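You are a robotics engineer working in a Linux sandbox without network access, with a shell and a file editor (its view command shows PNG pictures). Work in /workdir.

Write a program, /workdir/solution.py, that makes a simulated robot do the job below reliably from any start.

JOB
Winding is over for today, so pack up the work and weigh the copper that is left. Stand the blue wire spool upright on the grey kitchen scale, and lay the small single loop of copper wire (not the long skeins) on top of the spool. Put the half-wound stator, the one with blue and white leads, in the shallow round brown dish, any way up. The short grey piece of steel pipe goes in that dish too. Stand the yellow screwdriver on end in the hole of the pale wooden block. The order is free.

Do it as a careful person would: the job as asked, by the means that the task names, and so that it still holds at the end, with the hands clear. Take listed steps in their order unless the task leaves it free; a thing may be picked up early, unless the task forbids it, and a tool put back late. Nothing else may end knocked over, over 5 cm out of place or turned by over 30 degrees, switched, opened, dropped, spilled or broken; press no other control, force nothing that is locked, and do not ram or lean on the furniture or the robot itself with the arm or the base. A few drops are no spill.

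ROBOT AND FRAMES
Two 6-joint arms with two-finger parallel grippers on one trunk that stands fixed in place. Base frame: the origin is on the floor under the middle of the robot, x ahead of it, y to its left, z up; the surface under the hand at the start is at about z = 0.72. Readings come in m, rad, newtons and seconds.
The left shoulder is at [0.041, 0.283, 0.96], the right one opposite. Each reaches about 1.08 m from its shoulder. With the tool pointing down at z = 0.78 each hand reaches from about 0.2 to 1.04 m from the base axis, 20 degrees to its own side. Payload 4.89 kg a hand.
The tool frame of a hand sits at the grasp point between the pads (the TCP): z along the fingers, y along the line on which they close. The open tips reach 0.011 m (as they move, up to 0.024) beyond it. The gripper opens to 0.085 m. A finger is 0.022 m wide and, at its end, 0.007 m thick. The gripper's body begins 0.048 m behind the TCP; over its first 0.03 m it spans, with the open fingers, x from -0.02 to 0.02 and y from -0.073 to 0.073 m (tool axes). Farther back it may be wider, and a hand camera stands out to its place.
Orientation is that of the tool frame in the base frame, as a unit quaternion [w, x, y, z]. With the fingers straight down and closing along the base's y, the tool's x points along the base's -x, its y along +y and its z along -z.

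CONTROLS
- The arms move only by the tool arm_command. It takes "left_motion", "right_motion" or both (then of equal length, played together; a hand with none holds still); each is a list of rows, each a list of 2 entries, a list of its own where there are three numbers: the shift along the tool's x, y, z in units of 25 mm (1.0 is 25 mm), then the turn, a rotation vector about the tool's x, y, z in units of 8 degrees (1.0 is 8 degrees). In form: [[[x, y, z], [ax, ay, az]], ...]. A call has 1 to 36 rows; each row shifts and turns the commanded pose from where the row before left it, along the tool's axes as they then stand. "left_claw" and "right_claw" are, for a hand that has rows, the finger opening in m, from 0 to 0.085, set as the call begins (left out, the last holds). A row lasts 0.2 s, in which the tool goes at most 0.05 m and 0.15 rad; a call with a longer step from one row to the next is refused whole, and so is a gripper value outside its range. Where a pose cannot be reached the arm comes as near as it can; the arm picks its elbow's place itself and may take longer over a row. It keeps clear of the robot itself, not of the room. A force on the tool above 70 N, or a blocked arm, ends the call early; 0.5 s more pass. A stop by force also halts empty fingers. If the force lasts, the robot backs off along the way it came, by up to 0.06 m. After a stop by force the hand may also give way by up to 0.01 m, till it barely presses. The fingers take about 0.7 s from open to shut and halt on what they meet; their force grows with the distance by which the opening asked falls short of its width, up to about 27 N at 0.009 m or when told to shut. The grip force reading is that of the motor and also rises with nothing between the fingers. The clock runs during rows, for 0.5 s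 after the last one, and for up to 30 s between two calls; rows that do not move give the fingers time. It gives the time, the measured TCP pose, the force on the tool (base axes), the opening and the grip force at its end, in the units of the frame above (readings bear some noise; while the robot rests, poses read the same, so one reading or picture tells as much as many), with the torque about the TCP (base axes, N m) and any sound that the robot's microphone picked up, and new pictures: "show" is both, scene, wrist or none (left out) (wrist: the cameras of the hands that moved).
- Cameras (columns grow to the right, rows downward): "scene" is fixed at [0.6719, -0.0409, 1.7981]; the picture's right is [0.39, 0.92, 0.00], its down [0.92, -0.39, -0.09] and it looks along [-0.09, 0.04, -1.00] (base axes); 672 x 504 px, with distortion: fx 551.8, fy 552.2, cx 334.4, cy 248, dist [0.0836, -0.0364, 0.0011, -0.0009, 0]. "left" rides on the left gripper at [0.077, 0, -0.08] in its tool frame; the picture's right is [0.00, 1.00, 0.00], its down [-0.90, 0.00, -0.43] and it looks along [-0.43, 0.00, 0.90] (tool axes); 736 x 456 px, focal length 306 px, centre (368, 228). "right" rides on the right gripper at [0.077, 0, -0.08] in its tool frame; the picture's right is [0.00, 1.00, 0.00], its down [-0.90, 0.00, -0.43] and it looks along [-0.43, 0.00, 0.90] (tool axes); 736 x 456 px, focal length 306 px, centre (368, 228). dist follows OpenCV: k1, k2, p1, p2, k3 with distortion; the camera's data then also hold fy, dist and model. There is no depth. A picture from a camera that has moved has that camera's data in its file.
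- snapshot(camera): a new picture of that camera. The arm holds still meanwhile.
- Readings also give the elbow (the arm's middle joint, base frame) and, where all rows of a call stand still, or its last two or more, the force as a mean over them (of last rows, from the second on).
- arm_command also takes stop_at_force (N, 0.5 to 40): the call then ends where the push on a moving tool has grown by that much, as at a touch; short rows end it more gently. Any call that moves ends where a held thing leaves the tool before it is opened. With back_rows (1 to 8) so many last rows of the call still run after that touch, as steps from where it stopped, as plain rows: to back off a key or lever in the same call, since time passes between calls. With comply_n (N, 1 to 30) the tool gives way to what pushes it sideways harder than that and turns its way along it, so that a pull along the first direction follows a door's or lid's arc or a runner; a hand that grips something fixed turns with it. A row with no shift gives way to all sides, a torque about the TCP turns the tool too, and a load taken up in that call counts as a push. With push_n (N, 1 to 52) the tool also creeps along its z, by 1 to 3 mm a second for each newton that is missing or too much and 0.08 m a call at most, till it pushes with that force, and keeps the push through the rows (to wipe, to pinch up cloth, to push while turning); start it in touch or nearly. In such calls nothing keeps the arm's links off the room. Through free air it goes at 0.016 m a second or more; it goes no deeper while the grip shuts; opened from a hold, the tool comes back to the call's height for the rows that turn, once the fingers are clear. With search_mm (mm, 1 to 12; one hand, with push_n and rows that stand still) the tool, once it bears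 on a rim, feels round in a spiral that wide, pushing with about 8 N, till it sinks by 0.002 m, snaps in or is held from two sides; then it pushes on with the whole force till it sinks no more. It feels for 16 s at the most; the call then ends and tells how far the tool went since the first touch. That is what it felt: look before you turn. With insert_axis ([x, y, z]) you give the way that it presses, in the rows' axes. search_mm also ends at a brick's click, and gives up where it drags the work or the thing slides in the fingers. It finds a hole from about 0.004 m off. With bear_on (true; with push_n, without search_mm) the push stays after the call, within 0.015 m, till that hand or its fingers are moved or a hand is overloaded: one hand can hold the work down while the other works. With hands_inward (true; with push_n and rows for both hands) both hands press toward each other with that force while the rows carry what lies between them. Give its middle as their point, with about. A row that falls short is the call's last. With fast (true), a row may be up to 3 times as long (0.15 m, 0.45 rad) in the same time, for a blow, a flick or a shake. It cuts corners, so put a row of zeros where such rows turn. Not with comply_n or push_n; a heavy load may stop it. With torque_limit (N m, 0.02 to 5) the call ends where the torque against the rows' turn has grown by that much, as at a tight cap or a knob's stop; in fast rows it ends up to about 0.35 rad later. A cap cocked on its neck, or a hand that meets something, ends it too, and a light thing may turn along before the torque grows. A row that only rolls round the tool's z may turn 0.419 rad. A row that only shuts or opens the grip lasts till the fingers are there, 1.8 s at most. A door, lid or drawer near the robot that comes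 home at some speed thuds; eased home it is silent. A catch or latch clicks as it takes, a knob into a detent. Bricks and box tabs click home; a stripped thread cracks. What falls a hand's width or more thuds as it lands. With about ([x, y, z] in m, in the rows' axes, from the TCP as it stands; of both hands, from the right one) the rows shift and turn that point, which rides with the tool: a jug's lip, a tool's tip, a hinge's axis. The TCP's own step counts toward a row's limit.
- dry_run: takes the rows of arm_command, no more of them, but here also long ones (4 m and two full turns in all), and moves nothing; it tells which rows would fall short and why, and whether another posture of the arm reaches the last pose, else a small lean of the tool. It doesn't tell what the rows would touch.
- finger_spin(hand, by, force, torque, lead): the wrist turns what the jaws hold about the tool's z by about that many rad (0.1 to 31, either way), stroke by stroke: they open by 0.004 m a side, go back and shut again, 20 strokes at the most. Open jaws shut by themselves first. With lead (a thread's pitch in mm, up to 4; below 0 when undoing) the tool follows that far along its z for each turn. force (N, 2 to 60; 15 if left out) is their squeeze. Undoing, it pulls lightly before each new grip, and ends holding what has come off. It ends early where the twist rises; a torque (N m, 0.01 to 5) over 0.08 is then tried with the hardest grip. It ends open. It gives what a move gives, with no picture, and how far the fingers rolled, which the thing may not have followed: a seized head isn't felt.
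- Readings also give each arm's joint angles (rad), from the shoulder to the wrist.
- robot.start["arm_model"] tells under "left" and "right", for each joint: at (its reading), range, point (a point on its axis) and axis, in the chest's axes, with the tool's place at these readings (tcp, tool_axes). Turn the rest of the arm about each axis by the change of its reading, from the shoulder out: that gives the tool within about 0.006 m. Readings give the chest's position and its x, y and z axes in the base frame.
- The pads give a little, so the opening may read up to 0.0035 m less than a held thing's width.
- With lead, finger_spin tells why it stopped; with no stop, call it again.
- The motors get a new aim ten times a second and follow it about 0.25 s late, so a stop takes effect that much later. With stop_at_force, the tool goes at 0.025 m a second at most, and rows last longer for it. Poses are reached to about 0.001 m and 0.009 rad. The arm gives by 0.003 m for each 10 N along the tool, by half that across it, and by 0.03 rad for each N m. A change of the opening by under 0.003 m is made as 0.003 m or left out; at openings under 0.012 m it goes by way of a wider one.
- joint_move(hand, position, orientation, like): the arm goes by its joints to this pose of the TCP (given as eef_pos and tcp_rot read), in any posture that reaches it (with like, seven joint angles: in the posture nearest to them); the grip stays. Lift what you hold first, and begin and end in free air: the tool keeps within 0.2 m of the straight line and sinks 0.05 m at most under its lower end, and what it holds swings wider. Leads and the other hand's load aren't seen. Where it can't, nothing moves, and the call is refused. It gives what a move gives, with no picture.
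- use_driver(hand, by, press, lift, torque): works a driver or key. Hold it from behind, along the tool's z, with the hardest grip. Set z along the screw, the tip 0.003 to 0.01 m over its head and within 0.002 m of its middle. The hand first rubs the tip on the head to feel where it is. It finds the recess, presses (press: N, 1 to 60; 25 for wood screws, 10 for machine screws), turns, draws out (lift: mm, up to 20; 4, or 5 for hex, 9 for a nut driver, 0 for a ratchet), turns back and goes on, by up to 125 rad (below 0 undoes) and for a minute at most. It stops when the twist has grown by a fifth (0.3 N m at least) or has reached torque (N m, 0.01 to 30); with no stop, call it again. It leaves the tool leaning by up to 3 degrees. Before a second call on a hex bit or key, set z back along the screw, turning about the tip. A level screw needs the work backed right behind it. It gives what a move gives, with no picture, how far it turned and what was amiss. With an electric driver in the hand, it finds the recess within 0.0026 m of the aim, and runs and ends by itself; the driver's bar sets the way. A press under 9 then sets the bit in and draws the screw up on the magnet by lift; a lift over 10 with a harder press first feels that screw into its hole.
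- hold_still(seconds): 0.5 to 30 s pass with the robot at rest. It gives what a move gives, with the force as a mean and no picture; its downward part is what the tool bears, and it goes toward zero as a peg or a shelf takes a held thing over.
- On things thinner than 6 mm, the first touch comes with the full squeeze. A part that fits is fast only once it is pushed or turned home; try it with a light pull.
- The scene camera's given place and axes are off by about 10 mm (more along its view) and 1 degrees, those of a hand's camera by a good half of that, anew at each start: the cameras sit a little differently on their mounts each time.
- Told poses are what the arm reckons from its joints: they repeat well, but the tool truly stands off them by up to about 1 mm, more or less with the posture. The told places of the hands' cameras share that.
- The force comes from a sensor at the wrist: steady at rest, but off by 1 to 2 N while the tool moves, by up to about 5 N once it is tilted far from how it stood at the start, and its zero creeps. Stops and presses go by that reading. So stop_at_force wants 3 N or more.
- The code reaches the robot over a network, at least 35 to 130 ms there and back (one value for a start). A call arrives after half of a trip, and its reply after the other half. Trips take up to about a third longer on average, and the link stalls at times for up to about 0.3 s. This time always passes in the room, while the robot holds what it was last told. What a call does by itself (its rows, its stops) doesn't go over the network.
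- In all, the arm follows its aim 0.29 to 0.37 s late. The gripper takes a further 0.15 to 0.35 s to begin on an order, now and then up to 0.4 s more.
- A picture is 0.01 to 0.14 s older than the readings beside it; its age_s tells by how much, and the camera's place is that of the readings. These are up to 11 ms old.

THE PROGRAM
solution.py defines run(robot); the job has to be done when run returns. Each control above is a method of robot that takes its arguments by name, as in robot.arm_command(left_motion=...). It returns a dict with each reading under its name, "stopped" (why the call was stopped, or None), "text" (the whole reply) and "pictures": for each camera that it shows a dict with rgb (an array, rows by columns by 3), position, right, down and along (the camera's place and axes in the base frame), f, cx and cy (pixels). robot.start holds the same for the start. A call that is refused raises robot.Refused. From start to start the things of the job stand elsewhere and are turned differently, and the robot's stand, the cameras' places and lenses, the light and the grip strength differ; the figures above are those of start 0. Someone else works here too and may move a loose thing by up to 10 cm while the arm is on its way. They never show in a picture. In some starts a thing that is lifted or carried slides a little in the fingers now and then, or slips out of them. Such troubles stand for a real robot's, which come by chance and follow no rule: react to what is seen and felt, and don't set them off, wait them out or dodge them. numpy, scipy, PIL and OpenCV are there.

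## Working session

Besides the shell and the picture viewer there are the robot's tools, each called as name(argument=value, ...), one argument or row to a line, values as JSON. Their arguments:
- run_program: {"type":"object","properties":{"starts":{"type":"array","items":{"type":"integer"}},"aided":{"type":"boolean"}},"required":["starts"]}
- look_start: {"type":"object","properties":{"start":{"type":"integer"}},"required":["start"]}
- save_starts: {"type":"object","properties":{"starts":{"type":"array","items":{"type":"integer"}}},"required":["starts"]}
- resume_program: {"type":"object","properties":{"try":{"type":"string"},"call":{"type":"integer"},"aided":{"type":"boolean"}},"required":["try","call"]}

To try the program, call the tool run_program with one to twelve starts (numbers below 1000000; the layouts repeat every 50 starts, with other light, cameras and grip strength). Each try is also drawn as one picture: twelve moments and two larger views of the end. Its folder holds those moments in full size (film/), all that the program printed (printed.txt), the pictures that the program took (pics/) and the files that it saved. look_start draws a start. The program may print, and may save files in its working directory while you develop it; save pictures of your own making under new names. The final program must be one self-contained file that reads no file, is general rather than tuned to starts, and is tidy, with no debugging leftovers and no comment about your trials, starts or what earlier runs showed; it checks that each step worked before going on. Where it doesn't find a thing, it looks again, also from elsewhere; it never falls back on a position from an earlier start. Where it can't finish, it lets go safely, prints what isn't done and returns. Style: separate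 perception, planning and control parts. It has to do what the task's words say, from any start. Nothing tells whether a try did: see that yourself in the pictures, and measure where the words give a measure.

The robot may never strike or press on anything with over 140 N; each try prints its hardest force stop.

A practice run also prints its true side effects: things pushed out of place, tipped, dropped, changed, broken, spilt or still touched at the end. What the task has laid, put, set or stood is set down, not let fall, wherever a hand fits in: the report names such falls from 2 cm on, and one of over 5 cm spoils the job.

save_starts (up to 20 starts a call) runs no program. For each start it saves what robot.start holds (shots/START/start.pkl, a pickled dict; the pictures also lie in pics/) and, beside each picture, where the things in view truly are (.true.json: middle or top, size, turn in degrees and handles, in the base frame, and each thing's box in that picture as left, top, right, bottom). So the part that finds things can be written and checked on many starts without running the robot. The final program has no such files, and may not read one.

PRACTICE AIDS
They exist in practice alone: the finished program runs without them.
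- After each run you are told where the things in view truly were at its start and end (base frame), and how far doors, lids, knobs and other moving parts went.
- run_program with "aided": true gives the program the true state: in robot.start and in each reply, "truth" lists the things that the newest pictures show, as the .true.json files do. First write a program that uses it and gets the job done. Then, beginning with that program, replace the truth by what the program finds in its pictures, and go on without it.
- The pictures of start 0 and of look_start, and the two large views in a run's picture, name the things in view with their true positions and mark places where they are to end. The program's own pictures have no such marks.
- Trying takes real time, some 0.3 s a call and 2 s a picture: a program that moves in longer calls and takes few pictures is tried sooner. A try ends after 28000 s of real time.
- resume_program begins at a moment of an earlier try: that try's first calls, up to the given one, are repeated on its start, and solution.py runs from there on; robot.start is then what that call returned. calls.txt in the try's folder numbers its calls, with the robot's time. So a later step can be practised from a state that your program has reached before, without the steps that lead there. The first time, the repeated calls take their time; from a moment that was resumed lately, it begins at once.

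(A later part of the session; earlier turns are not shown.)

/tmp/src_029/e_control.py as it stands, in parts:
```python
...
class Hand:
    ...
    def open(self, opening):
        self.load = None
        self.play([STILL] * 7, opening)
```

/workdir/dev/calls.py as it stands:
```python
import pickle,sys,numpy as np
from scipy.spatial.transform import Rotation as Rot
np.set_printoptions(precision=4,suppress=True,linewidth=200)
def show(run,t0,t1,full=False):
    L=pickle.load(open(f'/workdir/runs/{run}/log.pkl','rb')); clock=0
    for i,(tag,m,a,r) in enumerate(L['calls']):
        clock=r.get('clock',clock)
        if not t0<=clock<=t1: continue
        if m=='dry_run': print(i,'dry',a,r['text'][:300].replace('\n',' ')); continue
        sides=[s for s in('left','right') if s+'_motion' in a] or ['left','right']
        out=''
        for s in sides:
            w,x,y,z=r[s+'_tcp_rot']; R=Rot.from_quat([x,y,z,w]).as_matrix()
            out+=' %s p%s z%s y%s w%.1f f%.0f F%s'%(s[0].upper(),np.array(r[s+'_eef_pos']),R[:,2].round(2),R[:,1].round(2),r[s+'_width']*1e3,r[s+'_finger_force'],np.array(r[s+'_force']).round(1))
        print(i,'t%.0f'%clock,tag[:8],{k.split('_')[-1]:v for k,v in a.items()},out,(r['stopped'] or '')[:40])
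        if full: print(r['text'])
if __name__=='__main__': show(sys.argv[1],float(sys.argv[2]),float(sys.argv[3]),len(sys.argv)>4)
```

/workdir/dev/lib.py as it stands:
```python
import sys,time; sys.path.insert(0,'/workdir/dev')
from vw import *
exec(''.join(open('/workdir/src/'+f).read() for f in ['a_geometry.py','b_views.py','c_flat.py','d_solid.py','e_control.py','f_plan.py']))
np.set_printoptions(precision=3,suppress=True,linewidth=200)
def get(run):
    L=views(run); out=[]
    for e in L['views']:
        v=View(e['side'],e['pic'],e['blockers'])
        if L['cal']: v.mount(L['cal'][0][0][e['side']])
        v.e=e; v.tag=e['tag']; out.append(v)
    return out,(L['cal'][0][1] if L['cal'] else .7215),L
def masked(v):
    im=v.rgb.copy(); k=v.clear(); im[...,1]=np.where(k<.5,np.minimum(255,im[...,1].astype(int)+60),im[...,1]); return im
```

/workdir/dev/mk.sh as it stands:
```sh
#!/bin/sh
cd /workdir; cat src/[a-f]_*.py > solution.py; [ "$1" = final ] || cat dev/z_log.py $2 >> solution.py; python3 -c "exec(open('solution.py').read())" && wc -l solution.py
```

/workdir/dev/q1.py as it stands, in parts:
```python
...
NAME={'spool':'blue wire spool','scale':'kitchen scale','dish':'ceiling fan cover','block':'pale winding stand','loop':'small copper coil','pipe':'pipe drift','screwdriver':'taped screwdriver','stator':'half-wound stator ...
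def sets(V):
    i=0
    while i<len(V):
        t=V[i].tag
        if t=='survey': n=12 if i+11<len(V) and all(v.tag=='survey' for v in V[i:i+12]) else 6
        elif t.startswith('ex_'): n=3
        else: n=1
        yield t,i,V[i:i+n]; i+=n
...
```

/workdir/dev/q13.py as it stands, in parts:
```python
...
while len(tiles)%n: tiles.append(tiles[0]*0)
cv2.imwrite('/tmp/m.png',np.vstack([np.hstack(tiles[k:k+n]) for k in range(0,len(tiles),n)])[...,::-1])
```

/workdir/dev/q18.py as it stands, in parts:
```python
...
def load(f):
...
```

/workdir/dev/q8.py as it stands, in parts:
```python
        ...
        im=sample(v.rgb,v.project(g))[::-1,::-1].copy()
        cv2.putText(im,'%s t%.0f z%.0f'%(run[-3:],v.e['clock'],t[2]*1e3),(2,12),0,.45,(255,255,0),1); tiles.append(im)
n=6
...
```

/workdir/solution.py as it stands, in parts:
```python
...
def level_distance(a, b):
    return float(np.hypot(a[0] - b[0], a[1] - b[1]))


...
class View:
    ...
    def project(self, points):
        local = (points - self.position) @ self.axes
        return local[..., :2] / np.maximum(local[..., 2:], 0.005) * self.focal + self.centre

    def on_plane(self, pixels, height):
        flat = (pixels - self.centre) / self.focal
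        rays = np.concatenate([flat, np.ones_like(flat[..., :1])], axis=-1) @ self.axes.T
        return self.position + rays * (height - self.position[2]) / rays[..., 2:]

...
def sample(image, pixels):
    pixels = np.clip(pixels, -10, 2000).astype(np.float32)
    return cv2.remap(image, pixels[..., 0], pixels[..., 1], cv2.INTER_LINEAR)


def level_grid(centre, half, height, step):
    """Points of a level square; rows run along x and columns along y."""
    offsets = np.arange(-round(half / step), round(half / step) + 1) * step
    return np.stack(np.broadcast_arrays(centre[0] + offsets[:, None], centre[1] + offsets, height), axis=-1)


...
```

```bash
cd /workdir; dev/mk.sh final
cd dev; cat > q20.py <<'E'
from q1 import *
tiles=[]
for run in sys.argv[1:]:
    V,z,L=get(run); best=None
    t=np.array(V[-1].e['truth'][NAME['pipe']]['centre'])
    for tag,i,vs in sets(V):
        if tag!='ex_pipe': continue
        tt=np.array(vs[-1].e['truth'][NAME['pipe']]['centre'])
        d=level_distance(vs[1].on_plane(vs[0].centre-[0,75],z),t)
        if np.linalg.norm(tt-t)<.02 and (best is None or d<best[0]): best=(d,vs[1],tt)
    _,v,t=best; g=level_grid(t,.07,t[2],.0003)
    im=sample(v.rgb,v.project(g))[::-1,::-1].copy()
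    cv2.putText(im,'%s t%.0f z%.0f'%(run[-3:],v.e['clock'],t[2]*1e3),(2,12),0,.45,(255,255,0),1); tiles.append(im)
cv2.imwrite('/tmp/m.png',np.hstack(tiles)[...,::-1])
E
python3 q20.py 030_start207 030_start216 030_start220; python3 calls.py 030_start216 170 290 | grep -v "ex_" | cut -c1-200 | head -40
```

```text
1467 solution.py
46 dry {'right_motion': 10} every row is in reach
47 t196 start {'motion': 10, 'claw': 0.027}  R p[ 0.7155 -0.1152  0.8911] z[ 0.  0. -1.] y[-0.21  0.98 -0.  ] w27.2 f0 F[0.9 0.1 0.6] 
48 t199 start {'motion': 2, 'force': 4}  R p[ 0.7164 -0.1151  0.8196] z[ 0.  0. -1.] y[-0.21  0.98 -0.  ] w27.2 f0 F[ 1.  -0.5 -0.1] 
49 t205 start {'motion': 24, 'force': 4}  R p[ 0.7171 -0.1152  0.761 ] z[-0.  0. -1.] y[-0.21  0.98  0.  ] w27.2 f0 F[ 0.3 -0.4  1.7] stopped in row 23 (right hand): the forc
50 t207 start {'motion': 7, 'claw': 0.027}  R p[ 0.7171 -0.1152  0.7611] z[-0.  0. -1.] y[-0.21  0.98  0.  ] w27.2 f0 F[0.6 0.3 1.9] 
51 t208 start {'motion': 4}  R p[ 0.7168 -0.1152  0.8107] z[-0.01 -0.   -1.  ] y[-0.21  0.98 -0.  ] w27.2 f0 F[-0.3 -0.7  0. ] 
52 t210 start {'motion': 6}  R p[ 0.7167 -0.1158  0.9617] z[-0.01 -0.   -1.  ] y[-0.21  0.98 -0.  ] w27.2 f0 F[-0.5  0.2 -0.1] 
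61 dry {'right_motion': 16} every row is in reach
62 t242 start {'motion': 16, 'claw': 0.027}  R p[ 0.7156 -0.1143  0.8914] z[-0.  0. -1.] y[ 0.32 -0.95 -0.  ] w27.2 f0 F[-0.1 -0.3 -0.1] 
63 t246 start {'motion': 2, 'force': 4}  R p[ 0.716  -0.1157  0.8318] z[-0.    0.01 -1.  ] y[ 0.32 -0.95 -0.01] w27.2 f0 F[ 0.5 -0.3  0.7] 
64 t248 start {'motion': 7, 'claw': 0.027}  R p[ 0.716  -0.1157  0.8318] z[-0.    0.01 -1.  ] y[ 0.32 -0.95 -0.01] w27.2 f0 F[ 0.4 -0.6  0.5] 
65 t249 start {'motion': 4}  R p[ 0.7157 -0.1155  0.8816] z[-0.    0.01 -1.  ] y[ 0.32 -0.95 -0.01] w27.2 f0 F[-0.3  0.2  0.1] 
66 t251 start {'motion': 5}  R p[ 0.7161 -0.1156  0.9618] z[-0.    0.01 -1.  ] y[ 0.32 -0.95 -0.01] w27.2 f0 F[0.1 0.1 0.3] 
```

View /tmp/m.png

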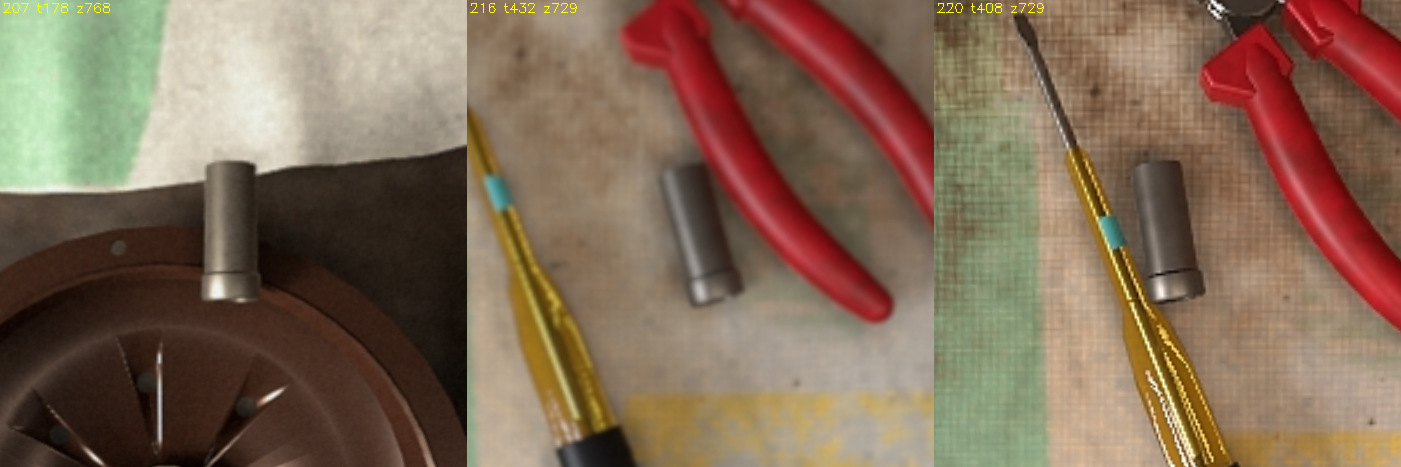

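```bash
cd /workdir; ls start0/pics shots/0/pics; python3 - <<'E'
import json,glob
for f in glob.glob('/workdir/shots/0/pics/*scene*.true.json'):
    d=json.load(open(f)); items=d if isinstance(d,list) else d.get('things',d)
    for t in items:
        s=json.dumps(t)
        if 'screwdriver' in s and 'long' not in s or 'winding stand' in s or 'goal' in s: print(s[:420])
E
python3 - <<'E'
import cv2
im=cv2.imread('/workdir/runs/029_start31/film.png'); print(im.shape)
cv2.imwrite('/tmp/m.png',cv2.resize(im[600:,640:],None,fx=2,fy=2,interpolation=cv2.INTER_CUBIC))
E
```

```text
shots/0/pics:
000_left.json
000_left.png
000_left.true.json
000_right.json
000_right.png
000_right.true.json
000_scene.json
000_scene.png
000_scene.true.json

start0/pics:
000_left.json
000_left.png
000_right.json
000_right.png
000_scene.json
000_scene.png
{"name": "taped screwdriver", "centre": [0.706, -0.068, 0.729], "size": [0.194, 0.019, 0.022], "yaw": 21.0, "tilt": 30, "foot_top_z": [0.712, 0.747], "box": [290, 283, 363, 358]}
{"name": "pale winding stand bore", "top": [0.45, -0.23, 0.744], "size": [0.019, 0.019], "yaw": -90.0}
{"name": "pale winding stand", "centre": [0.45, -0.23, 0.742], "size": [0.11, 0.11, 0.045], "yaw": -90.0, "tilt": 0, "foot_top_z": [0.72, 0.765], "box": [159, 191, 239, 267]}
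(1000, 1280, 3)
```

View /tmp/m.png

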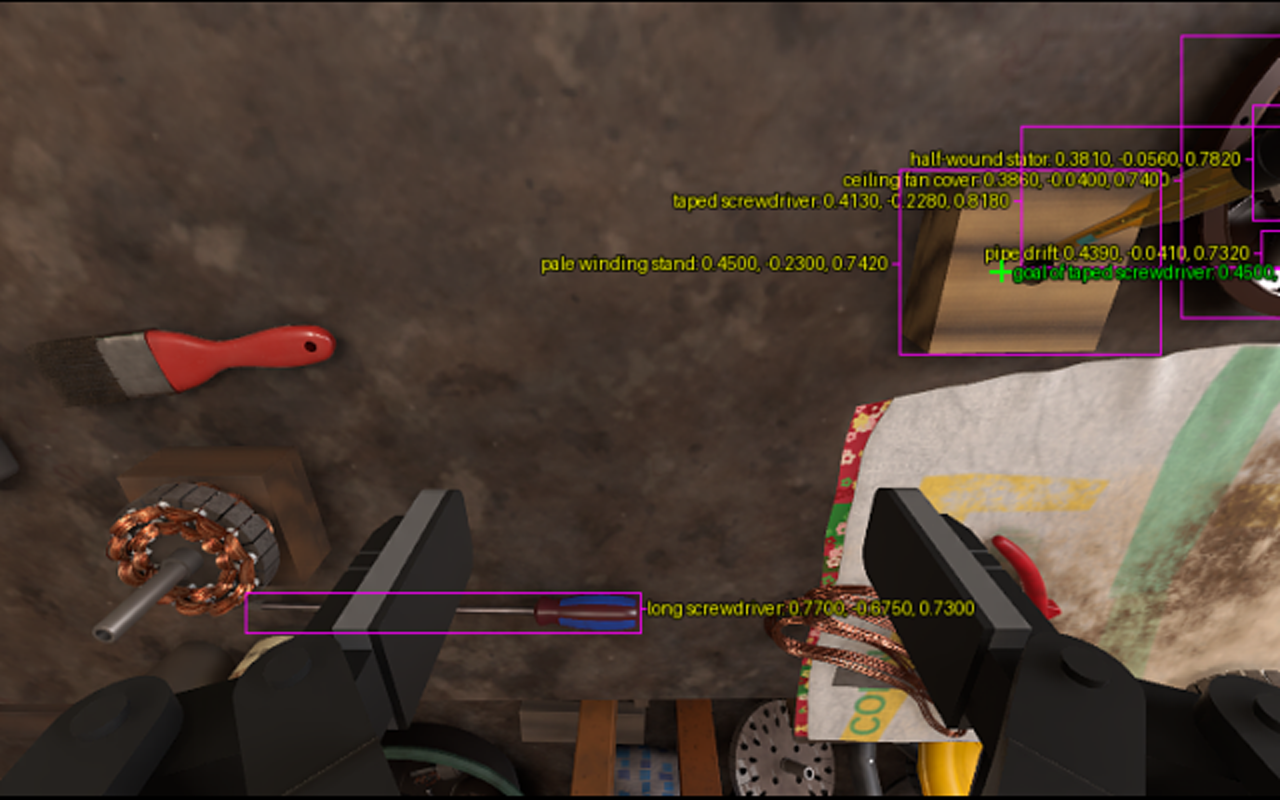

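View /workdir/start0/pics/000_right.png

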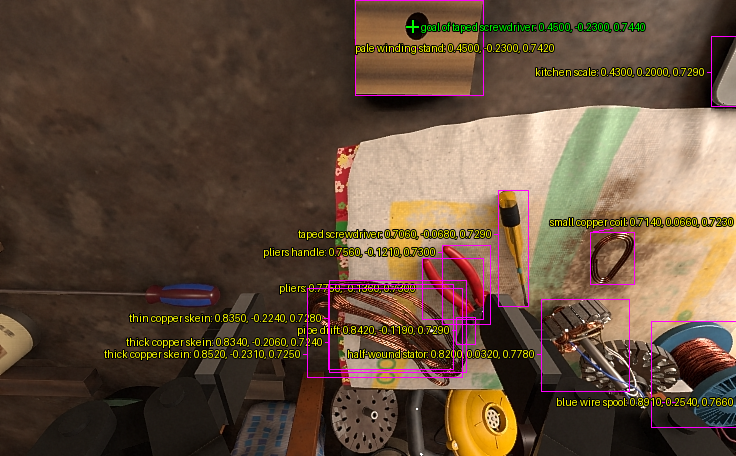

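```bash
cd /workdir; ls; cat dev/mk.sh; cp solution.py /tmp/sol_before.py; dev/mk.sh final; cmp solution.py /tmp/sol_before.py && echo same; wc -l solution.py; python -c "import solution"; grep -n "open(\|imwrite\|pickle\|truth" solution.py
```

```text
dev
pics
runs
shots
solution.py
src
start0
#!/bin/sh
cd /workdir; cat src/[a-f]_*.py > solution.py; [ "$1" = final ] || cat dev/z_log.py $2 >> solution.py; python3 -c "exec(open('solution.py').read())" && wc -l solution.py
1467 solution.py
same
1467 solution.py
858:    def open(self, opening):
1138:        hand.open(self.opening)
1294:        hand.open(self.opening)
```

run_program(
  starts=[42,43,44,45,46,47,48,49,301,312,324,338],
  aided=false,
)

```text
start 42: the program ran to its end; ended at 641 s after 236 calls; force stops 0; side effects: none; picture: runs/031_start42/film.png
truly, at the start (base frame, m): pipe drift middle [0.792, -0.169, 0.729], turned -9.0 degrees; ceiling fan cover middle [0.315, -0.083, 0.74], turned -175.0 degrees; blue wire spool middle [0.681, 0.172, 0.765], turned 2.0 degrees; kitchen scale pan top [0.38, 0.168, 0.738], turned 0.0 degrees; small copper coil middle [0.664, 0.016, 0.723]; half-wound stator middle [0.77, -0.018, 0.778], turned -91.0 degrees; taped screwdriver middle [0.656, -0.118, 0.729], turned 21.0 degrees; pale winding stand bore top [0.4, -0.28, 0.744], turned -90.0 degrees; kitchen scale tare button middle [0.435, 0.064, 0.739], slid to -0.0 (shut 0.0, open 0.002); kitchen scale middle [0.38, 0.15, 0.729], turned 0.0 degrees; pliers middle [0.725, -0.186, 0.73], turned 38.0 degrees; pliers handle middle [0.706, -0.171, 0.73], turned to -0.0 degrees (shut 0.0, open 32.0); pale winding stand middle [0.4, -0.28, 0.742], turned -90.0 degrees; thin copper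 skein middle [0.785, -0.274, 0.728]; thick copper skein middle [0.784, -0.256, 0.724]; pin punch middle [0.792, -0.244, 0.725], turned -105.0 degrees
truly, at the end (base frame, m): pipe drift middle [0.368, -0.082, 0.732], turned 1.0 degrees; ceiling fan cover middle [0.315, -0.083, 0.74], turned -175.0 degrees; blue wire spool middle [0.38, 0.169, 0.782], turned 3.0 degrees; small copper coil middle [0.38, 0.171, 0.827]; half-wound stator middle [0.302, -0.079, 0.784], turned -93.0 degrees; taped screwdriver middle [0.363, -0.278, 0.818], turned -5.0 degrees; pale winding stand bore top [0.4, -0.28, 0.744], turned -90.0 degrees; pale winding stand middle [0.4, -0.28, 0.742], turned -90.0 degrees; long screwdriver middle [0.72, -0.725, 0.73], turned -90.0 degrees; kitchen scale middle [0.38, 0.15, 0.729], turned 0.0 degrees
truly, parts that move: kitchen scale tare button slides from 0 (shut) to 2 (open) mm: -0 at the start, -0 to -0 on the way, -0 at the end; pliers handle turns from 0 (shut) to 32 (open) degrees: -0 at the start, -0 to -0 on the way, 0 at the end; stator bearing turns from 0 (shut) to 360 (open) degrees: 0 at the start, 0 to 0 on the way, 0 at the end
The job is done.

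start 43: the program ran to its end; ended at 987 s after 410 calls; force stops 0; side effects: none; picture: runs/031_start43/film.png
truly, at the start (base frame, m): pipe drift middle [0.842, -0.169, 0.729], turned -9.0 degrees; ceiling fan cover middle [0.4, -0.07, 0.74], turned -90.0 degrees; blue wire spool middle [0.671, 0.192, 0.765], turned -123.0 degrees; kitchen scale pan top [0.43, 0.168, 0.738], turned 0.0 degrees; small copper coil middle [0.714, 0.016, 0.723]; half-wound stator middle [0.82, -0.018, 0.778], turned -91.0 degrees; taped screwdriver middle [0.706, -0.118, 0.729], turned 21.0 degrees; pale winding stand bore top [0.45, -0.28, 0.744], turned -90.0 degrees; pale winding stand middle [0.45, -0.28, 0.742], turned -90.0 degrees; kitchen scale middle [0.43, 0.15, 0.729], turned 0.0 degrees; kitchen scale tare button middle [0.485, 0.064, 0.739], slid to -0.0 (shut 0.0, open 0.002); pliers handle middle [0.756, -0.171, 0.73], turned to -0.0 degrees (shut 0.0, open 32.0); pliers middle [0.775, -0.186, 0.73], turned 38.0 degrees; stator lead middle [0.827, -0.013, 0.825]; flowered oilcloth middle [0.761, -0.057, 0.72], its own corners [[0.549, 0.236, 0.72], [0.566, -0.357, 0.72], [0.978, -0.363, 0.72], [0.985, 0.244, 0.72]], 100% lying open; stator lead middle [0.831, 0.014, 0.81]
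truly, at the end (base frame, m): pipe drift middle [0.452, -0.072, 0.732], turned 0.0 degrees; ceiling fan cover middle [0.4, -0.07, 0.74], turned -90.0 degrees; blue wire spool middle [0.431, 0.173, 0.782], turned -123.0 degrees; small copper coil middle [0.431, 0.175, 0.827]; half-wound stator middle [0.389, -0.068, 0.784], turned -91.0 degrees; taped screwdriver middle [0.412, -0.278, 0.819], turned -3.0 degrees; pale winding stand bore top [0.45, -0.28, 0.744], turned -90.0 degrees; pale winding stand middle [0.45, -0.28, 0.742], turned -90.0 degrees; kitchen scale middle [0.43, 0.15, 0.729], turned 0.0 degrees; stator lead middle [0.381, -0.078, 0.831]
truly, parts that move: kitchen scale tare button slides from 0 (shut) to 2 (open) mm: -0 at the start, -0 to -0 on the way, -0 at the end; pliers handle turns from 0 (shut) to 32 (open) degrees: -0 at the start, -0 to 0.1 on the way, 0 at the end; stator bearing turns from 0 (shut) to 360 (open) degrees: 0 at the start, 0 to 0 on the way, 0 at the end
Setback with the spool: it is caught on something.
Setback with the spool: it is caught on something.
Setback with the spool: it is caught on something.
Setback with the spool: something was in the way.
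The job is done.

start 44: the program ran to its end; ended at 709 s after 272 calls; force stops 0; side effects: none; picture: runs/031_start44/film.png
truly, at the start (base frame, m): pipe drift middle [0.842, -0.169, 0.729], turned -9.0 degrees; ceiling fan cover middle [0.327, -0.092, 0.74], turned -83.0 degrees; blue wire spool middle [0.736, 0.201, 0.766], turned 1.0 degrees; kitchen scale pan top [0.43, 0.168, 0.738], turned 0.0 degrees; small copper coil middle [0.714, 0.016, 0.723]; half-wound stator middle [0.82, -0.018, 0.778], turned -91.0 degrees; taped screwdriver middle [0.706, -0.118, 0.729], turned 21.0 degrees; pale winding stand bore top [0.45, -0.28, 0.744], turned -90.0 degrees; pale winding stand middle [0.45, -0.28, 0.742], turned -90.0 degrees; pliers middle [0.775, -0.186, 0.73], turned 38.0 degrees; pliers handle middle [0.756, -0.171, 0.73], turned to -0.0 degrees (shut 0.0, open 32.0); thin copper skein middle [0.835, -0.274, 0.728]; stator lead middle [0.831, 0.014, 0.81]; stator lead middle [0.837, 0.019, 0.808]; thick copper skein middle [0.834, -0.256, 0.724]; stator lead middle [0.827, -0.013, 0.825]
truly, at the end (base frame, m): pipe drift middle [0.38, -0.095, 0.732], turned -2.0 degrees; ceiling fan cover middle [0.327, -0.092, 0.74], turned -83.0 degrees; blue wire spool middle [0.43, 0.169, 0.782], turned 1.0 degrees; small copper coil middle [0.429, 0.169, 0.827]; half-wound stator middle [0.316, -0.092, 0.784], turned -89.0 degrees; taped screwdriver middle [0.413, -0.279, 0.818], turned -2.0 degrees; pale winding stand bore top [0.45, -0.28, 0.744], turned -90.0 degrees; pale winding stand middle [0.45, -0.28, 0.742], turned -90.0 degrees; kitchen scale middle [0.43, 0.15, 0.729], turned 0.0 degrees; stator lead middle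 [0.308, -0.102, 0.831]
truly, parts that move: pliers handle turns from 0 (shut) to 32 (open) degrees: -0 at the start, -0 to -0 on the way, 0 at the end; kitchen scale tare button slides from 0 (shut) to 2 (open) mm: -0 at the start, -0 to -0 on the way, -0 at the end; stator bearing turns from 0 (shut) to 360 (open) degrees: 0 at the start, 0 to 0 on the way, 0 at the end; tool drawer slides from 0 (shut) to 320 (open) mm: 0 at the start, 0 to 0 on the way, 0 at the end; tape drawer slides from 0 (shut) to 320 (open) mm: 0 at the start, 0 to 0 on the way, 0 at the end
Setback with the screwdriver: it slipped out of the fingers.
The job is done.

start 45: the program ran to its end; ended at 735 s after 283 calls; force stops 0; side effects: none; picture: runs/031_start45/film.png
truly, at the start (base frame, m): pipe drift middle [0.842, -0.119, 0.729], turned -9.0 degrees; ceiling fan cover middle [0.4, -0.02, 0.74], turned -90.0 degrees; blue wire spool middle [0.69, 0.218, 0.766], turned 76.0 degrees; kitchen scale pan top [0.43, 0.218, 0.738], turned 0.0 degrees; small copper coil middle [0.714, 0.066, 0.723]; half-wound stator middle [0.82, 0.032, 0.778], turned -91.0 degrees; taped screwdriver middle [0.706, -0.068, 0.729], turned 21.0 degrees; pale winding stand bore top [0.45, -0.23, 0.744], turned -90.0 degrees; pale winding stand middle [0.45, -0.23, 0.742], turned -90.0 degrees; pliers handle middle [0.756, -0.121, 0.73], turned to -0.0 degrees (shut 0.0, open 32.0); pliers middle [0.775, -0.136, 0.73], turned 38.0 degrees; stator lead middle [0.831, 0.064, 0.81]; stator lead middle [0.837, 0.069, 0.808]; stator lead middle [0.827, 0.037, 0.825]; thin copper skein middle [0.835, -0.224, 0.728]; thick copper skein middle [0.834, -0.206, 0.724]
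truly, at the end (base frame, m): pipe drift middle [0.452, -0.022, 0.732], turned -1.0 degrees; ceiling fan cover middle [0.4, -0.02, 0.74], turned -90.0 degrees; blue wire spool middle [0.43, 0.223, 0.782], turned 75.0 degrees; small copper coil middle [0.43, 0.222, 0.827]; half-wound stator middle [0.397, -0.041, 0.782], turned -93.0 degrees; taped screwdriver middle [0.413, -0.227, 0.818], turned -6.0 degrees; pale winding stand bore top [0.45, -0.23, 0.744], turned -90.0 degrees; pale winding stand middle [0.45, -0.23, 0.742], turned -90.0 degrees; kitchen scale middle [0.43, 0.2, 0.729], turned 0.0 degrees; long screwdriver middle [0.77, -0.675, 0.73], turned -90.0 degrees
truly, parts that move: pliers handle turns from 0 (shut) to 32 (open) degrees: -0 at the start, -0 to -0 on the way, 0 at the end; kitchen scale tare button slides from 0 (shut) to 2 (open) mm: -0 at the start, -0 to -0 on the way, -0 at the end; stator bearing turns from 0 (shut) to 360 (open) degrees: 0 at the start, 0 to 0 on the way, 0 at the end
Setback with the spool: it is caught on something.
The job is done.

start 46: the program ran to its end; ended at 628 s after 243 calls; force stops 0; side effects: none; picture: runs/031_start46/film.png
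truly, at the start (base frame, m): pipe drift middle [0.842, -0.169, 0.729], turned -9.0 degrees; ceiling fan cover middle [0.4, -0.07, 0.74], turned -90.0 degrees; blue wire spool middle [0.669, 0.2, 0.766], turned 129.0 degrees; kitchen scale pan top [0.43, 0.168, 0.738], turned 0.0 degrees; small copper coil middle [0.714, 0.016, 0.723]; half-wound stator middle [0.82, -0.018, 0.778], turned -91.0 degrees; taped screwdriver middle [0.706, -0.118, 0.729], turned 21.0 degrees; pale winding stand bore top [0.45, -0.28, 0.744], turned -90.0 degrees; thin copper skein middle [0.835, -0.274, 0.728]; pliers middle [0.775, -0.186, 0.73], turned 38.0 degrees; thick copper skein middle [0.834, -0.256, 0.724]; pliers handle middle [0.756, -0.171, 0.73], turned to -0.0 degrees (shut 0.0, open 32.0); thick copper skein middle [0.852, -0.281, 0.725]; pin punch middle [0.842, -0.244, 0.725], turned -105.0 degrees; thin copper skein middle [0.872, -0.282, 0.725]; packing plate middle [0.881, -0.274, 0.723], turned -94.0 degrees
truly, at the end (base frame, m): pipe drift middle [0.452, -0.069, 0.732], turned 0.0 degrees; ceiling fan cover middle [0.4, -0.07, 0.74], turned -90.0 degrees; blue wire spool middle [0.43, 0.172, 0.782], turned 129.0 degrees; small copper coil middle [0.43, 0.174, 0.827]; half-wound stator middle [0.389, -0.07, 0.784], turned -92.0 degrees; taped screwdriver middle [0.413, -0.279, 0.818], turned -3.0 degrees; pale winding stand bore top [0.45, -0.28, 0.744], turned -90.0 degrees; pale winding stand middle [0.45, -0.28, 0.742], turned -90.0 degrees; kitchen scale middle [0.43, 0.15, 0.729], turned 0.0 degrees; stator lead middle [0.381, -0.079, 0.831]
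truly, parts that move: pliers handle turns from 0 (shut) to 32 (open) degrees: -0 at the start, -0 to -0 on the way, 0 at the end; kitchen scale tare button slides from 0 (shut) to 2 (open) mm: -0 at the start, -0 to -0 on the way, -0 at the end; stator bearing turns from 0 (shut) to 360 (open) degrees: 0 at the start, 0 to 0 on the way, 0 at the end
The job is done.

start 47: the program ran to its end; ended at 631 s after 236 calls; force stops 0; side effects: none; picture: runs/031_start47/film.png
truly, at the start (base frame, m): pipe drift middle [0.842, -0.069, 0.729], turned -9.0 degrees; ceiling fan cover middle [0.4, 0.03, 0.74], turned -90.0 degrees; blue wire spool middle [0.73, 0.278, 0.765], turned 29.0 degrees; kitchen scale pan top [0.43, 0.268, 0.738], turned 0.0 degrees; small copper coil middle [0.714, 0.116, 0.723]; half-wound stator middle [0.82, 0.082, 0.778], turned -91.0 degrees; taped screwdriver middle [0.706, -0.018, 0.729], turned 21.0 degrees; pale winding stand bore top [0.45, -0.18, 0.744], turned -90.0 degrees; pale winding stand middle [0.45, -0.18, 0.742], turned -90.0 degrees; kitchen scale middle [0.43, 0.25, 0.729], turned 0.0 degrees; pliers handle middle [0.756, -0.071, 0.73], turned to -0.0 degrees (shut 0.0, open 32.0); kitchen scale tare button middle [0.485, 0.164, 0.739], slid to -0.0 (shut 0.0, open 0.002); pliers middle [0.775, -0.086, 0.73], turned 38.0 degrees; stator lead middle [0.827, 0.087, 0.825]
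truly, at the end (base frame, m): pipe drift middle [0.452, 0.03, 0.732], turned 0.0 degrees; ceiling fan cover middle [0.4, 0.03, 0.74], turned -90.0 degrees; blue wire spool middle [0.431, 0.273, 0.782], turned 28.0 degrees; kitchen scale pan top [0.43, 0.268, 0.738], turned 0.0 degrees; small copper coil middle [0.429, 0.274, 0.827]; half-wound stator middle [0.387, 0.032, 0.784], turned -93.0 degrees; taped screwdriver middle [0.413, -0.178, 0.818], turned -5.0 degrees; pale winding stand bore top [0.45, -0.18, 0.744], turned -90.0 degrees; kitchen scale middle [0.43, 0.25, 0.729], turned 0.0 degrees; pale winding stand middle [0.45, -0.18, 0.742], turned -90.0 degrees; kitchen scale tare button middle [0.485, 0.164, 0.739], slid to -0.0 (shut 0.0, open 0.002); paint brush middle [0.515, -0.77, 0.728], turned -84.0 degrees; fully wound stator middle [0.65, -0.77, 0.808], turned -90.0 degrees; long screwdriver middle [0.77, -0.625, 0.73], turned -90.0 degrees
truly, parts that move: pliers handle turns from 0 (shut) to 32 (open) degrees: -0 at the start, -0 to -0 on the way, 0 at the end; kitchen scale tare button slides from 0 (shut) to 2 (open) mm: -0 at the start, -0 to -0 on the way, -0 at the end; stator bearing turns from 0 (shut) to 360 (open) degrees: 0 at the start, 0 to 0 on the way, 0 at the end
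The job is done.

start 48: the program ran to its end; ended at 805 s after 330 calls; force stops 0; side effects: none; picture: runs/031_start48/film.png
truly, at the start (base frame, m): pipe drift middle [0.892, -0.169, 0.729], turned -9.0 degrees; ceiling fan cover middle [0.431, -0.085, 0.74], turned -86.0 degrees; blue wire spool middle [0.729, 0.182, 0.765], turned -102.0 degrees; kitchen scale pan top [0.48, 0.168, 0.738], turned 0.0 degrees; small copper coil middle [0.764, 0.016, 0.723]; half-wound stator middle [0.87, -0.018, 0.778], turned -91.0 degrees; taped screwdriver middle [0.756, -0.118, 0.729], turned 21.0 degrees; pale winding stand bore top [0.5, -0.28, 0.744], turned -90.0 degrees; pale winding stand middle [0.5, -0.28, 0.742], turned -90.0 degrees; kitchen scale middle [0.48, 0.15, 0.729], turned 0.0 degrees; kitchen scale tare button middle [0.535, 0.064, 0.739], slid to -0.0 (shut 0.0, open 0.002); stator lead middle [0.881, 0.014, 0.81]; stator lead middle [0.887, 0.019, 0.808]; stator lead middle [0.877, -0.013, 0.825]; pliers handle middle [0.806, -0.171, 0.73], turned to -0.0 degrees (shut 0.0, open 32.0)
truly, at the end (base frame, m): pipe drift middle [0.483, -0.084, 0.732], turned -2.0 degrees; ceiling fan cover middle [0.431, -0.085, 0.74], turned -86.0 degrees; blue wire spool middle [0.48, 0.174, 0.782], turned -104.0 degrees; kitchen scale pan top [0.48, 0.168, 0.738], turned 0.0 degrees; small copper coil middle [0.48, 0.185, 0.829]; half-wound stator middle [0.417, -0.083, 0.784], turned -91.0 degrees; taped screwdriver middle [0.462, -0.279, 0.818], turned -2.0 degrees; pale winding stand bore top [0.5, -0.28, 0.744], turned -90.0 degrees; pale winding stand middle [0.5, -0.28, 0.742], turned -90.0 degrees; stator lead middle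 [0.41, -0.093, 0.831]; kitchen scale middle [0.48, 0.15, 0.729], turned 0.0 degrees; tape drawer middle [0.46, -0.494, 0.586], slid to 0.0 (shut 0.0, open 0.32)
truly, parts that move: kitchen scale tare button slides from 0 (shut) to 2 (open) mm: -0 at the start, -0 to -0 on the way, -0 at the end; pliers handle turns from 0 (shut) to 32 (open) degrees: -0 at the start, -0 to 0.1 on the way, 0 at the end; tool drawer slides from 0 (shut) to 320 (open) mm: 0 at the start, 0 to 0 on the way, 0 at the end; tape drawer slides from 0 (shut) to 320 (open) mm: 0 at the start, 0 to 0 on the way, 0 at the end; stator bearing turns from 0 (shut) to 360 (open) degrees: 0 at the start, 0 to 0 on the way, 0 at the end
Setback with the spool: it is caught on something.
Setback with the loop: it slipped out of the fingers.
The job is done.

start 49: the program ran to its end; ended at 624 s after 242 calls; force stops 0; side effects: none; picture: runs/031_start49/film.png
truly, at the start (base frame, m): pipe drift middle [0.842, -0.119, 0.729], turned -9.0 degrees; ceiling fan cover middle [0.387, -0.031, 0.74], turned 85.0 degrees; blue wire spool middle [0.891, 0.254, 0.766], turned -86.0 degrees; kitchen scale pan top [0.43, 0.218, 0.738], turned 0.0 degrees; small copper coil middle [0.714, 0.066, 0.723]; half-wound stator middle [0.82, 0.032, 0.778], turned -91.0 degrees; taped screwdriver middle [0.706, -0.068, 0.729], turned 21.0 degrees; pale winding stand bore top [0.45, -0.23, 0.744], turned -90.0 degrees; pale winding stand middle [0.45, -0.23, 0.742], turned -90.0 degrees; pliers handle middle [0.756, -0.121, 0.73], turned to -0.0 degrees (shut 0.0, open 32.0); pliers middle [0.775, -0.136, 0.73], turned 38.0 degrees; kitchen scale middle [0.43, 0.2, 0.729], turned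 0.0 degrees; stator lead middle [0.827, 0.037, 0.825]; thin copper skein middle [0.835, -0.224, 0.728]; thick copper skein middle [0.834, -0.206, 0.724]; pin punch middle [0.842, -0.194, 0.725], turned -105.0 degrees
truly, at the end (base frame, m): pipe drift middle [0.439, -0.032, 0.732], turned 2.0 degrees; ceiling fan cover middle [0.387, -0.031, 0.74], turned 85.0 degrees; blue wire spool middle [0.431, 0.219, 0.782], turned -85.0 degrees; kitchen scale pan top [0.43, 0.218, 0.738], turned 0.0 degrees; small copper coil middle [0.431, 0.219, 0.827]; half-wound stator middle [0.378, -0.029, 0.784], turned -92.0 degrees; taped screwdriver middle [0.413, -0.227, 0.818], turned -5.0 degrees; pale winding stand bore top [0.45, -0.23, 0.744], turned -90.0 degrees; pale winding stand middle [0.45, -0.23, 0.742], turned -90.0 degrees; kitchen scale middle [0.43, 0.2, 0.729], turned 0.0 degrees; long screwdriver middle [0.77, -0.675, 0.73], turned -90.0 degrees
truly, parts that move: pliers handle turns from 0 (shut) to 32 (open) degrees: -0 at the start, -0 to -0 on the way, 0 at the end; kitchen scale tare button slides from 0 (shut) to 2 (open) mm: -0 at the start, -0 to -0 on the way, -0 at the end; stator bearing turns from 0 (shut) to 360 (open) degrees: 0 at the start, 0 to 0 on the way, -0 at the end; vice screw turns from 0 (shut) to 5040 (open) degrees: 0.1 at the start, 0.1 to 0.1 on the way, 0.1 at the end; vice tommy bar slides from 0 (shut) to 132 (open) mm: -0 at the start, -0 to -0 on the way, -0 at the end; vice jaw slides from 0 (shut) to 70 (open) mm: 0 at the start, 0 to 0 on the way, 0 at the end
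The job is done.

start 301: the program ran to its end; ended at 652 s after 244 calls; force stops 0; side effects: none; picture: runs/031_start301/film.png
truly, at the start (base frame, m): pipe drift middle [0.892, -0.069, 0.729], turned -9.0 degrees; ceiling fan cover middle [0.345, 0.012, 0.74], turned -90.0 degrees; blue wire spool middle [0.941, 0.304, 0.766], turned -86.0 degrees; kitchen scale pan top [0.48, 0.268, 0.738], turned 0.0 degrees; small copper coil middle [0.764, 0.116, 0.723]; half-wound stator middle [0.87, 0.082, 0.778], turned -91.0 degrees; taped screwdriver middle [0.756, -0.018, 0.729], turned 21.0 degrees; pale winding stand bore top [0.5, -0.18, 0.744], turned -90.0 degrees; pale winding stand middle [0.5, -0.18, 0.742], turned -90.0 degrees; pliers handle middle [0.806, -0.071, 0.73], turned to -0.0 degrees (shut 0.0, open 32.0); pliers middle [0.825, -0.086, 0.73], turned 38.0 degrees; kitchen scale middle [0.48, 0.25, 0.729], turned 0.0 degrees; kitchen scale tare button middle [0.535, 0.164, 0.739], slid to -0.0 (shut 0.0, open 0.002); flowered oilcloth middle [0.811, 0.043, 0.72], its own corners [[0.599, 0.336, 0.72], [0.616, -0.257, 0.72], [1.028, -0.263, 0.72], [1.035, 0.344, 0.72]], 100% lying open; stator lead middle [0.877, 0.087, 0.825]; woven sack middle [0.807, 0.057, 0.721], its own corners [[0.587, 0.346, 0.721], [0.608, -0.231, 0.722], [1.032, -0.248, 0.721], [1.045, 0.366, 0.721]], 100% lying open
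truly, at the end (base frame, m): pipe drift middle [0.397, 0.011, 0.732], turned 0.0 degrees; ceiling fan cover middle [0.345, 0.012, 0.74], turned -90.0 degrees; blue wire spool middle [0.48, 0.268, 0.782], turned -85.0 degrees; small copper coil middle [0.479, 0.267, 0.827]; half-wound stator middle [0.337, 0.015, 0.784], turned -90.0 degrees; taped screwdriver middle [0.464, -0.179, 0.818], turned -2.0 degrees; pale winding stand bore top [0.5, -0.18, 0.744], turned -90.0 degrees; kitchen scale middle [0.48, 0.25, 0.729], turned 0.0 degrees; pale winding stand middle [0.5, -0.18, 0.742], turned -90.0 degrees; kitchen scale tare button middle [0.535, 0.164, 0.739], slid to -0.0 (shut 0.0, open 0.002); paint brush middle [0.565, -0.77, 0.728], turned -84.0 degrees; tape drawer middle [0.46, -0.394, 0.586], slid to 0.0 (shut 0.0, open 0.32)
truly, parts that move: pliers handle turns from 0 (shut) to 32 (open) degrees: -0 at the start, -0 to -0 on the way, 0 at the end; kitchen scale tare button slides from 0 (shut) to 2 (open) mm: -0 at the start, -0 to -0 on the way, -0 at the end; tool drawer slides from 0 (shut) to 320 (open) mm: 0 at the start, 0 to 0 on the way, 0 at the end; tape drawer slides from 0 (shut) to 320 (open) mm: 0 at the start, 0 to 0 on the way, 0 at the end; stator bearing turns from 0 (shut) to 360 (open) degrees: 0 at the start, 0 to 0 on the way, 0 at the end; vice screw turns from 0 (shut) to 5040 (open) degrees: 0.1 at the start, 0.1 to 0.1 on the way, 0.1 at the end; vice tommy bar slides from 0 (shut) to 132 (open) mm: -0 at the start, -0 to -0 on the way, -0 at the end; vice jaw slides from 0 (shut) to 70 (open) mm: 0 at the start, 0 to 0 on the way, 0 at the end
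The job is done.

start 312: the program ran to its end; ended at 645 s after 246 calls; force stops 0; side effects: none; picture: runs/031_start312/film.png
truly, at the start (base frame, m): pipe drift middle [0.892, -0.169, 0.729], turned -9.0 degrees; ceiling fan cover middle [0.392, -0.097, 0.74], turned 173.0 degrees; blue wire spool middle [0.941, 0.204, 0.766], turned -86.0 degrees; kitchen scale pan top [0.48, 0.168, 0.738], turned 0.0 degrees; small copper coil middle [0.764, 0.016, 0.723]; half-wound stator middle [0.87, -0.018, 0.778], turned -91.0 degrees; taped screwdriver middle [0.756, -0.118, 0.729], turned 21.0 degrees; pale winding stand bore top [0.5, -0.28, 0.744], turned -90.0 degrees; pale winding stand middle [0.5, -0.28, 0.742], turned -90.0 degrees; pliers handle middle [0.806, -0.171, 0.73], turned to -0.0 degrees (shut 0.0, open 32.0); pliers middle [0.825, -0.186, 0.73], turned 38.0 degrees; thin copper skein middle [0.885, -0.274, 0.728]; thick copper skein middle [0.884, -0.256, 0.724]; thick copper skein middle [0.902, -0.281, 0.725]; kitchen scale middle [0.48, 0.15, 0.729], turned 0.0 degrees; pin punch middle [0.892, -0.244, 0.725], turned -105.0 degrees
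truly, at the end (base frame, m): pipe drift middle [0.445, -0.099, 0.732], turned -2.0 degrees; ceiling fan cover middle [0.392, -0.097, 0.74], turned 173.0 degrees; blue wire spool middle [0.48, 0.168, 0.782], turned -83.0 degrees; small copper coil middle [0.478, 0.168, 0.827]; half-wound stator middle [0.381, -0.096, 0.784], turned -93.0 degrees; taped screwdriver middle [0.464, -0.278, 0.818], turned -5.0 degrees; pale winding stand bore top [0.5, -0.28, 0.744], turned -90.0 degrees; pale winding stand middle [0.5, -0.28, 0.742], turned -90.0 degrees; stator lead middle [0.373, -0.105, 0.831]; kitchen scale middle [0.48, 0.15, 0.729], turned 0.0 degrees
truly, parts that move: pliers handle turns from 0 (shut) to 32 (open) degrees: -0 at the start, -0 to -0 on the way, 0 at the end; kitchen scale tare button slides from 0 (shut) to 2 (open) mm: -0 at the start, -0 to -0 on the way, -0 at the end; stator bearing turns from 0 (shut) to 360 (open) degrees: 0 at the start, 0 to 0 on the way, 0 at the end; tool drawer slides from 0 (shut) to 320 (open) mm: 0 at the start, 0 to 0 on the way, 0 at the end; vice screw turns from 0 (shut) to 5040 (open) degrees: 0.1 at the start, 0.1 to 0.1 on the way, 0.1 at the end; vice tommy bar slides from 0 (shut) to 132 (open) mm: -0 at the start, -0 to -0 on the way, -0 at the end
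The job is done.

start 324: the program ran to its end; ended at 705 s after 267 calls; force stops 0; side effects: none; picture: runs/031_start324/film.png
truly, at the start (base frame, m): pipe drift middle [0.792, -0.119, 0.729], turned -9.0 degrees; ceiling fan cover middle [0.288, -0.047, 0.74], turned -171.0 degrees; blue wire spool middle [0.841, 0.254, 0.766], turned -86.0 degrees; kitchen scale pan top [0.38, 0.218, 0.738], turned 0.0 degrees; small copper coil middle [0.664, 0.066, 0.723]; half-wound stator middle [0.77, 0.032, 0.778], turned -91.0 degrees; taped screwdriver middle [0.656, -0.068, 0.729], turned 21.0 degrees; pale winding stand bore top [0.4, -0.23, 0.744], turned -90.0 degrees; kitchen scale middle [0.38, 0.2, 0.729], turned 0.0 degrees; kitchen scale tare button middle [0.435, 0.114, 0.739], slid to -0.0 (shut 0.0, open 0.002); pliers handle middle [0.706, -0.121, 0.73], turned to -0.0 degrees (shut 0.0, open 32.0); pliers middle [0.725, -0.136, 0.73], turned 38.0 degrees; pale winding stand middle [0.4, -0.23, 0.742], turned -90.0 degrees; stator lead middle [0.777, 0.037, 0.825]; thin copper skein middle [0.785, -0.224, 0.728]; thick copper skein middle [0.784, -0.206, 0.724]
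truly, at the end (base frame, m): pipe drift middle [0.339, -0.048, 0.732], turned 3.0 degrees; ceiling fan cover middle [0.288, -0.047, 0.74], turned -171.0 degrees; blue wire spool middle [0.381, 0.219, 0.782], turned -86.0 degrees; small copper coil middle [0.38, 0.218, 0.827]; half-wound stator middle [0.275, -0.047, 0.784], turned -96.0 degrees; taped screwdriver middle [0.363, -0.228, 0.818], turned -4.0 degrees; pale winding stand bore top [0.4, -0.23, 0.744], turned -90.0 degrees; pale winding stand middle [0.4, -0.23, 0.742], turned -90.0 degrees; kitchen scale middle [0.38, 0.2, 0.729], turned 0.0 degrees; long screwdriver middle [0.72, -0.675, 0.73], turned -90.0 degrees; fully wound stator middle [0.6, -0.82, 0.808], turned -90.0 degrees
truly, parts that move: kitchen scale tare button slides from 0 (shut) to 2 (open) mm: -0 at the start, -0 to -0 on the way, -0 at the end; pliers handle turns from 0 (shut) to 32 (open) degrees: -0 at the start, -0 to -0 on the way, 0 at the end; stator bearing turns from 0 (shut) to 360 (open) degrees: 0 at the start, 0 to 0 on the way, 0 at the end; vice screw turns from 0 (shut) to 5040 (open) degrees: 0.1 at the start, 0.1 to 0.1 on the way, 0.1 at the end; vice tommy bar slides from 0 (shut) to 132 (open) mm: -0 at the start, -0 to -0 on the way, -0 at the end
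Setback with the stator: it slipped out of the fingers.
The job is done.

start 338: the program ran to its end; ended at 753 s after 282 calls; force stops 0; side effects: none; picture: runs/031_start338/film.png
truly, at the start (base frame, m): pipe drift middle [0.842, -0.069, 0.729], turned -9.0 degrees; ceiling fan cover middle [0.299, 0.019, 0.74], turned 86.0 degrees; blue wire spool middle [0.691, 0.297, 0.765], turned -39.0 degrees; kitchen scale pan top [0.43, 0.268, 0.738], turned 0.0 degrees; small copper coil middle [0.714, 0.116, 0.723]; half-wound stator middle [0.82, 0.082, 0.778], turned -91.0 degrees; taped screwdriver middle [0.706, -0.018, 0.729], turned 21.0 degrees; pale winding stand bore top [0.45, -0.18, 0.744], turned -90.0 degrees; thin copper skein middle [0.835, -0.174, 0.728]; pliers middle [0.775, -0.086, 0.73], turned 38.0 degrees; thick copper skein middle [0.834, -0.156, 0.724]; pliers handle middle [0.756, -0.071, 0.73], turned to -0.0 degrees (shut 0.0, open 32.0); thick copper skein middle [0.852, -0.181, 0.725]; pin punch middle [0.842, -0.144, 0.725], turned -105.0 degrees; thin copper skein middle [0.872, -0.182, 0.725]; packing plate middle [0.881, -0.174, 0.723], turned -94.0 degrees
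truly, at the end (base frame, m): pipe drift middle [0.349, 0.017, 0.732], turned 2.0 degrees; ceiling fan cover middle [0.299, 0.019, 0.74], turned 86.0 degrees; blue wire spool middle [0.431, 0.271, 0.782], turned -38.0 degrees; small copper coil middle [0.431, 0.272, 0.827]; half-wound stator middle [0.286, 0.02, 0.784], turned -93.0 degrees; taped screwdriver middle [0.413, -0.179, 0.818], turned -1.0 degrees; pale winding stand bore top [0.45, -0.18, 0.744], turned -90.0 degrees; kitchen scale middle [0.43, 0.25, 0.729], turned 0.0 degrees; pale winding stand middle [0.45, -0.18, 0.742], turned -90.0 degrees; kitchen scale tare button middle [0.485, 0.164, 0.739], slid to -0.0 (shut 0.0, open 0.002); paint brush middle [0.515, -0.77, 0.728], turned -84.0 degrees; fully wound stator middle [0.65, -0.77, 0.808], turned -90.0 degrees; long screwdriver middle [0.77, -0.625, 0.73], turned -90.0 degrees
truly, parts that move: pliers handle turns from 0 (shut) to 32 (open) degrees: -0 at the start, -0 to -0 on the way, 0 at the end; kitchen scale tare button slides from 0 (shut) to 2 (open) mm: -0 at the start, -0 to -0 on the way, -0 at the end; stator bearing turns from 0 (shut) to 360 (open) degrees: 0 at the start, 0 to 0 on the way, 0 at the end; tool drawer slides from 0 (shut) to 320 (open) mm: 0 at the start, 0 to 0 on the way, 0 at the end; tape drawer slides from 0 (shut) to 320 (open) mm: 0 at the start, 0 to 0 on the way, 0 at the end
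Setback with the spool: it is caught on something.
The job is done.
```

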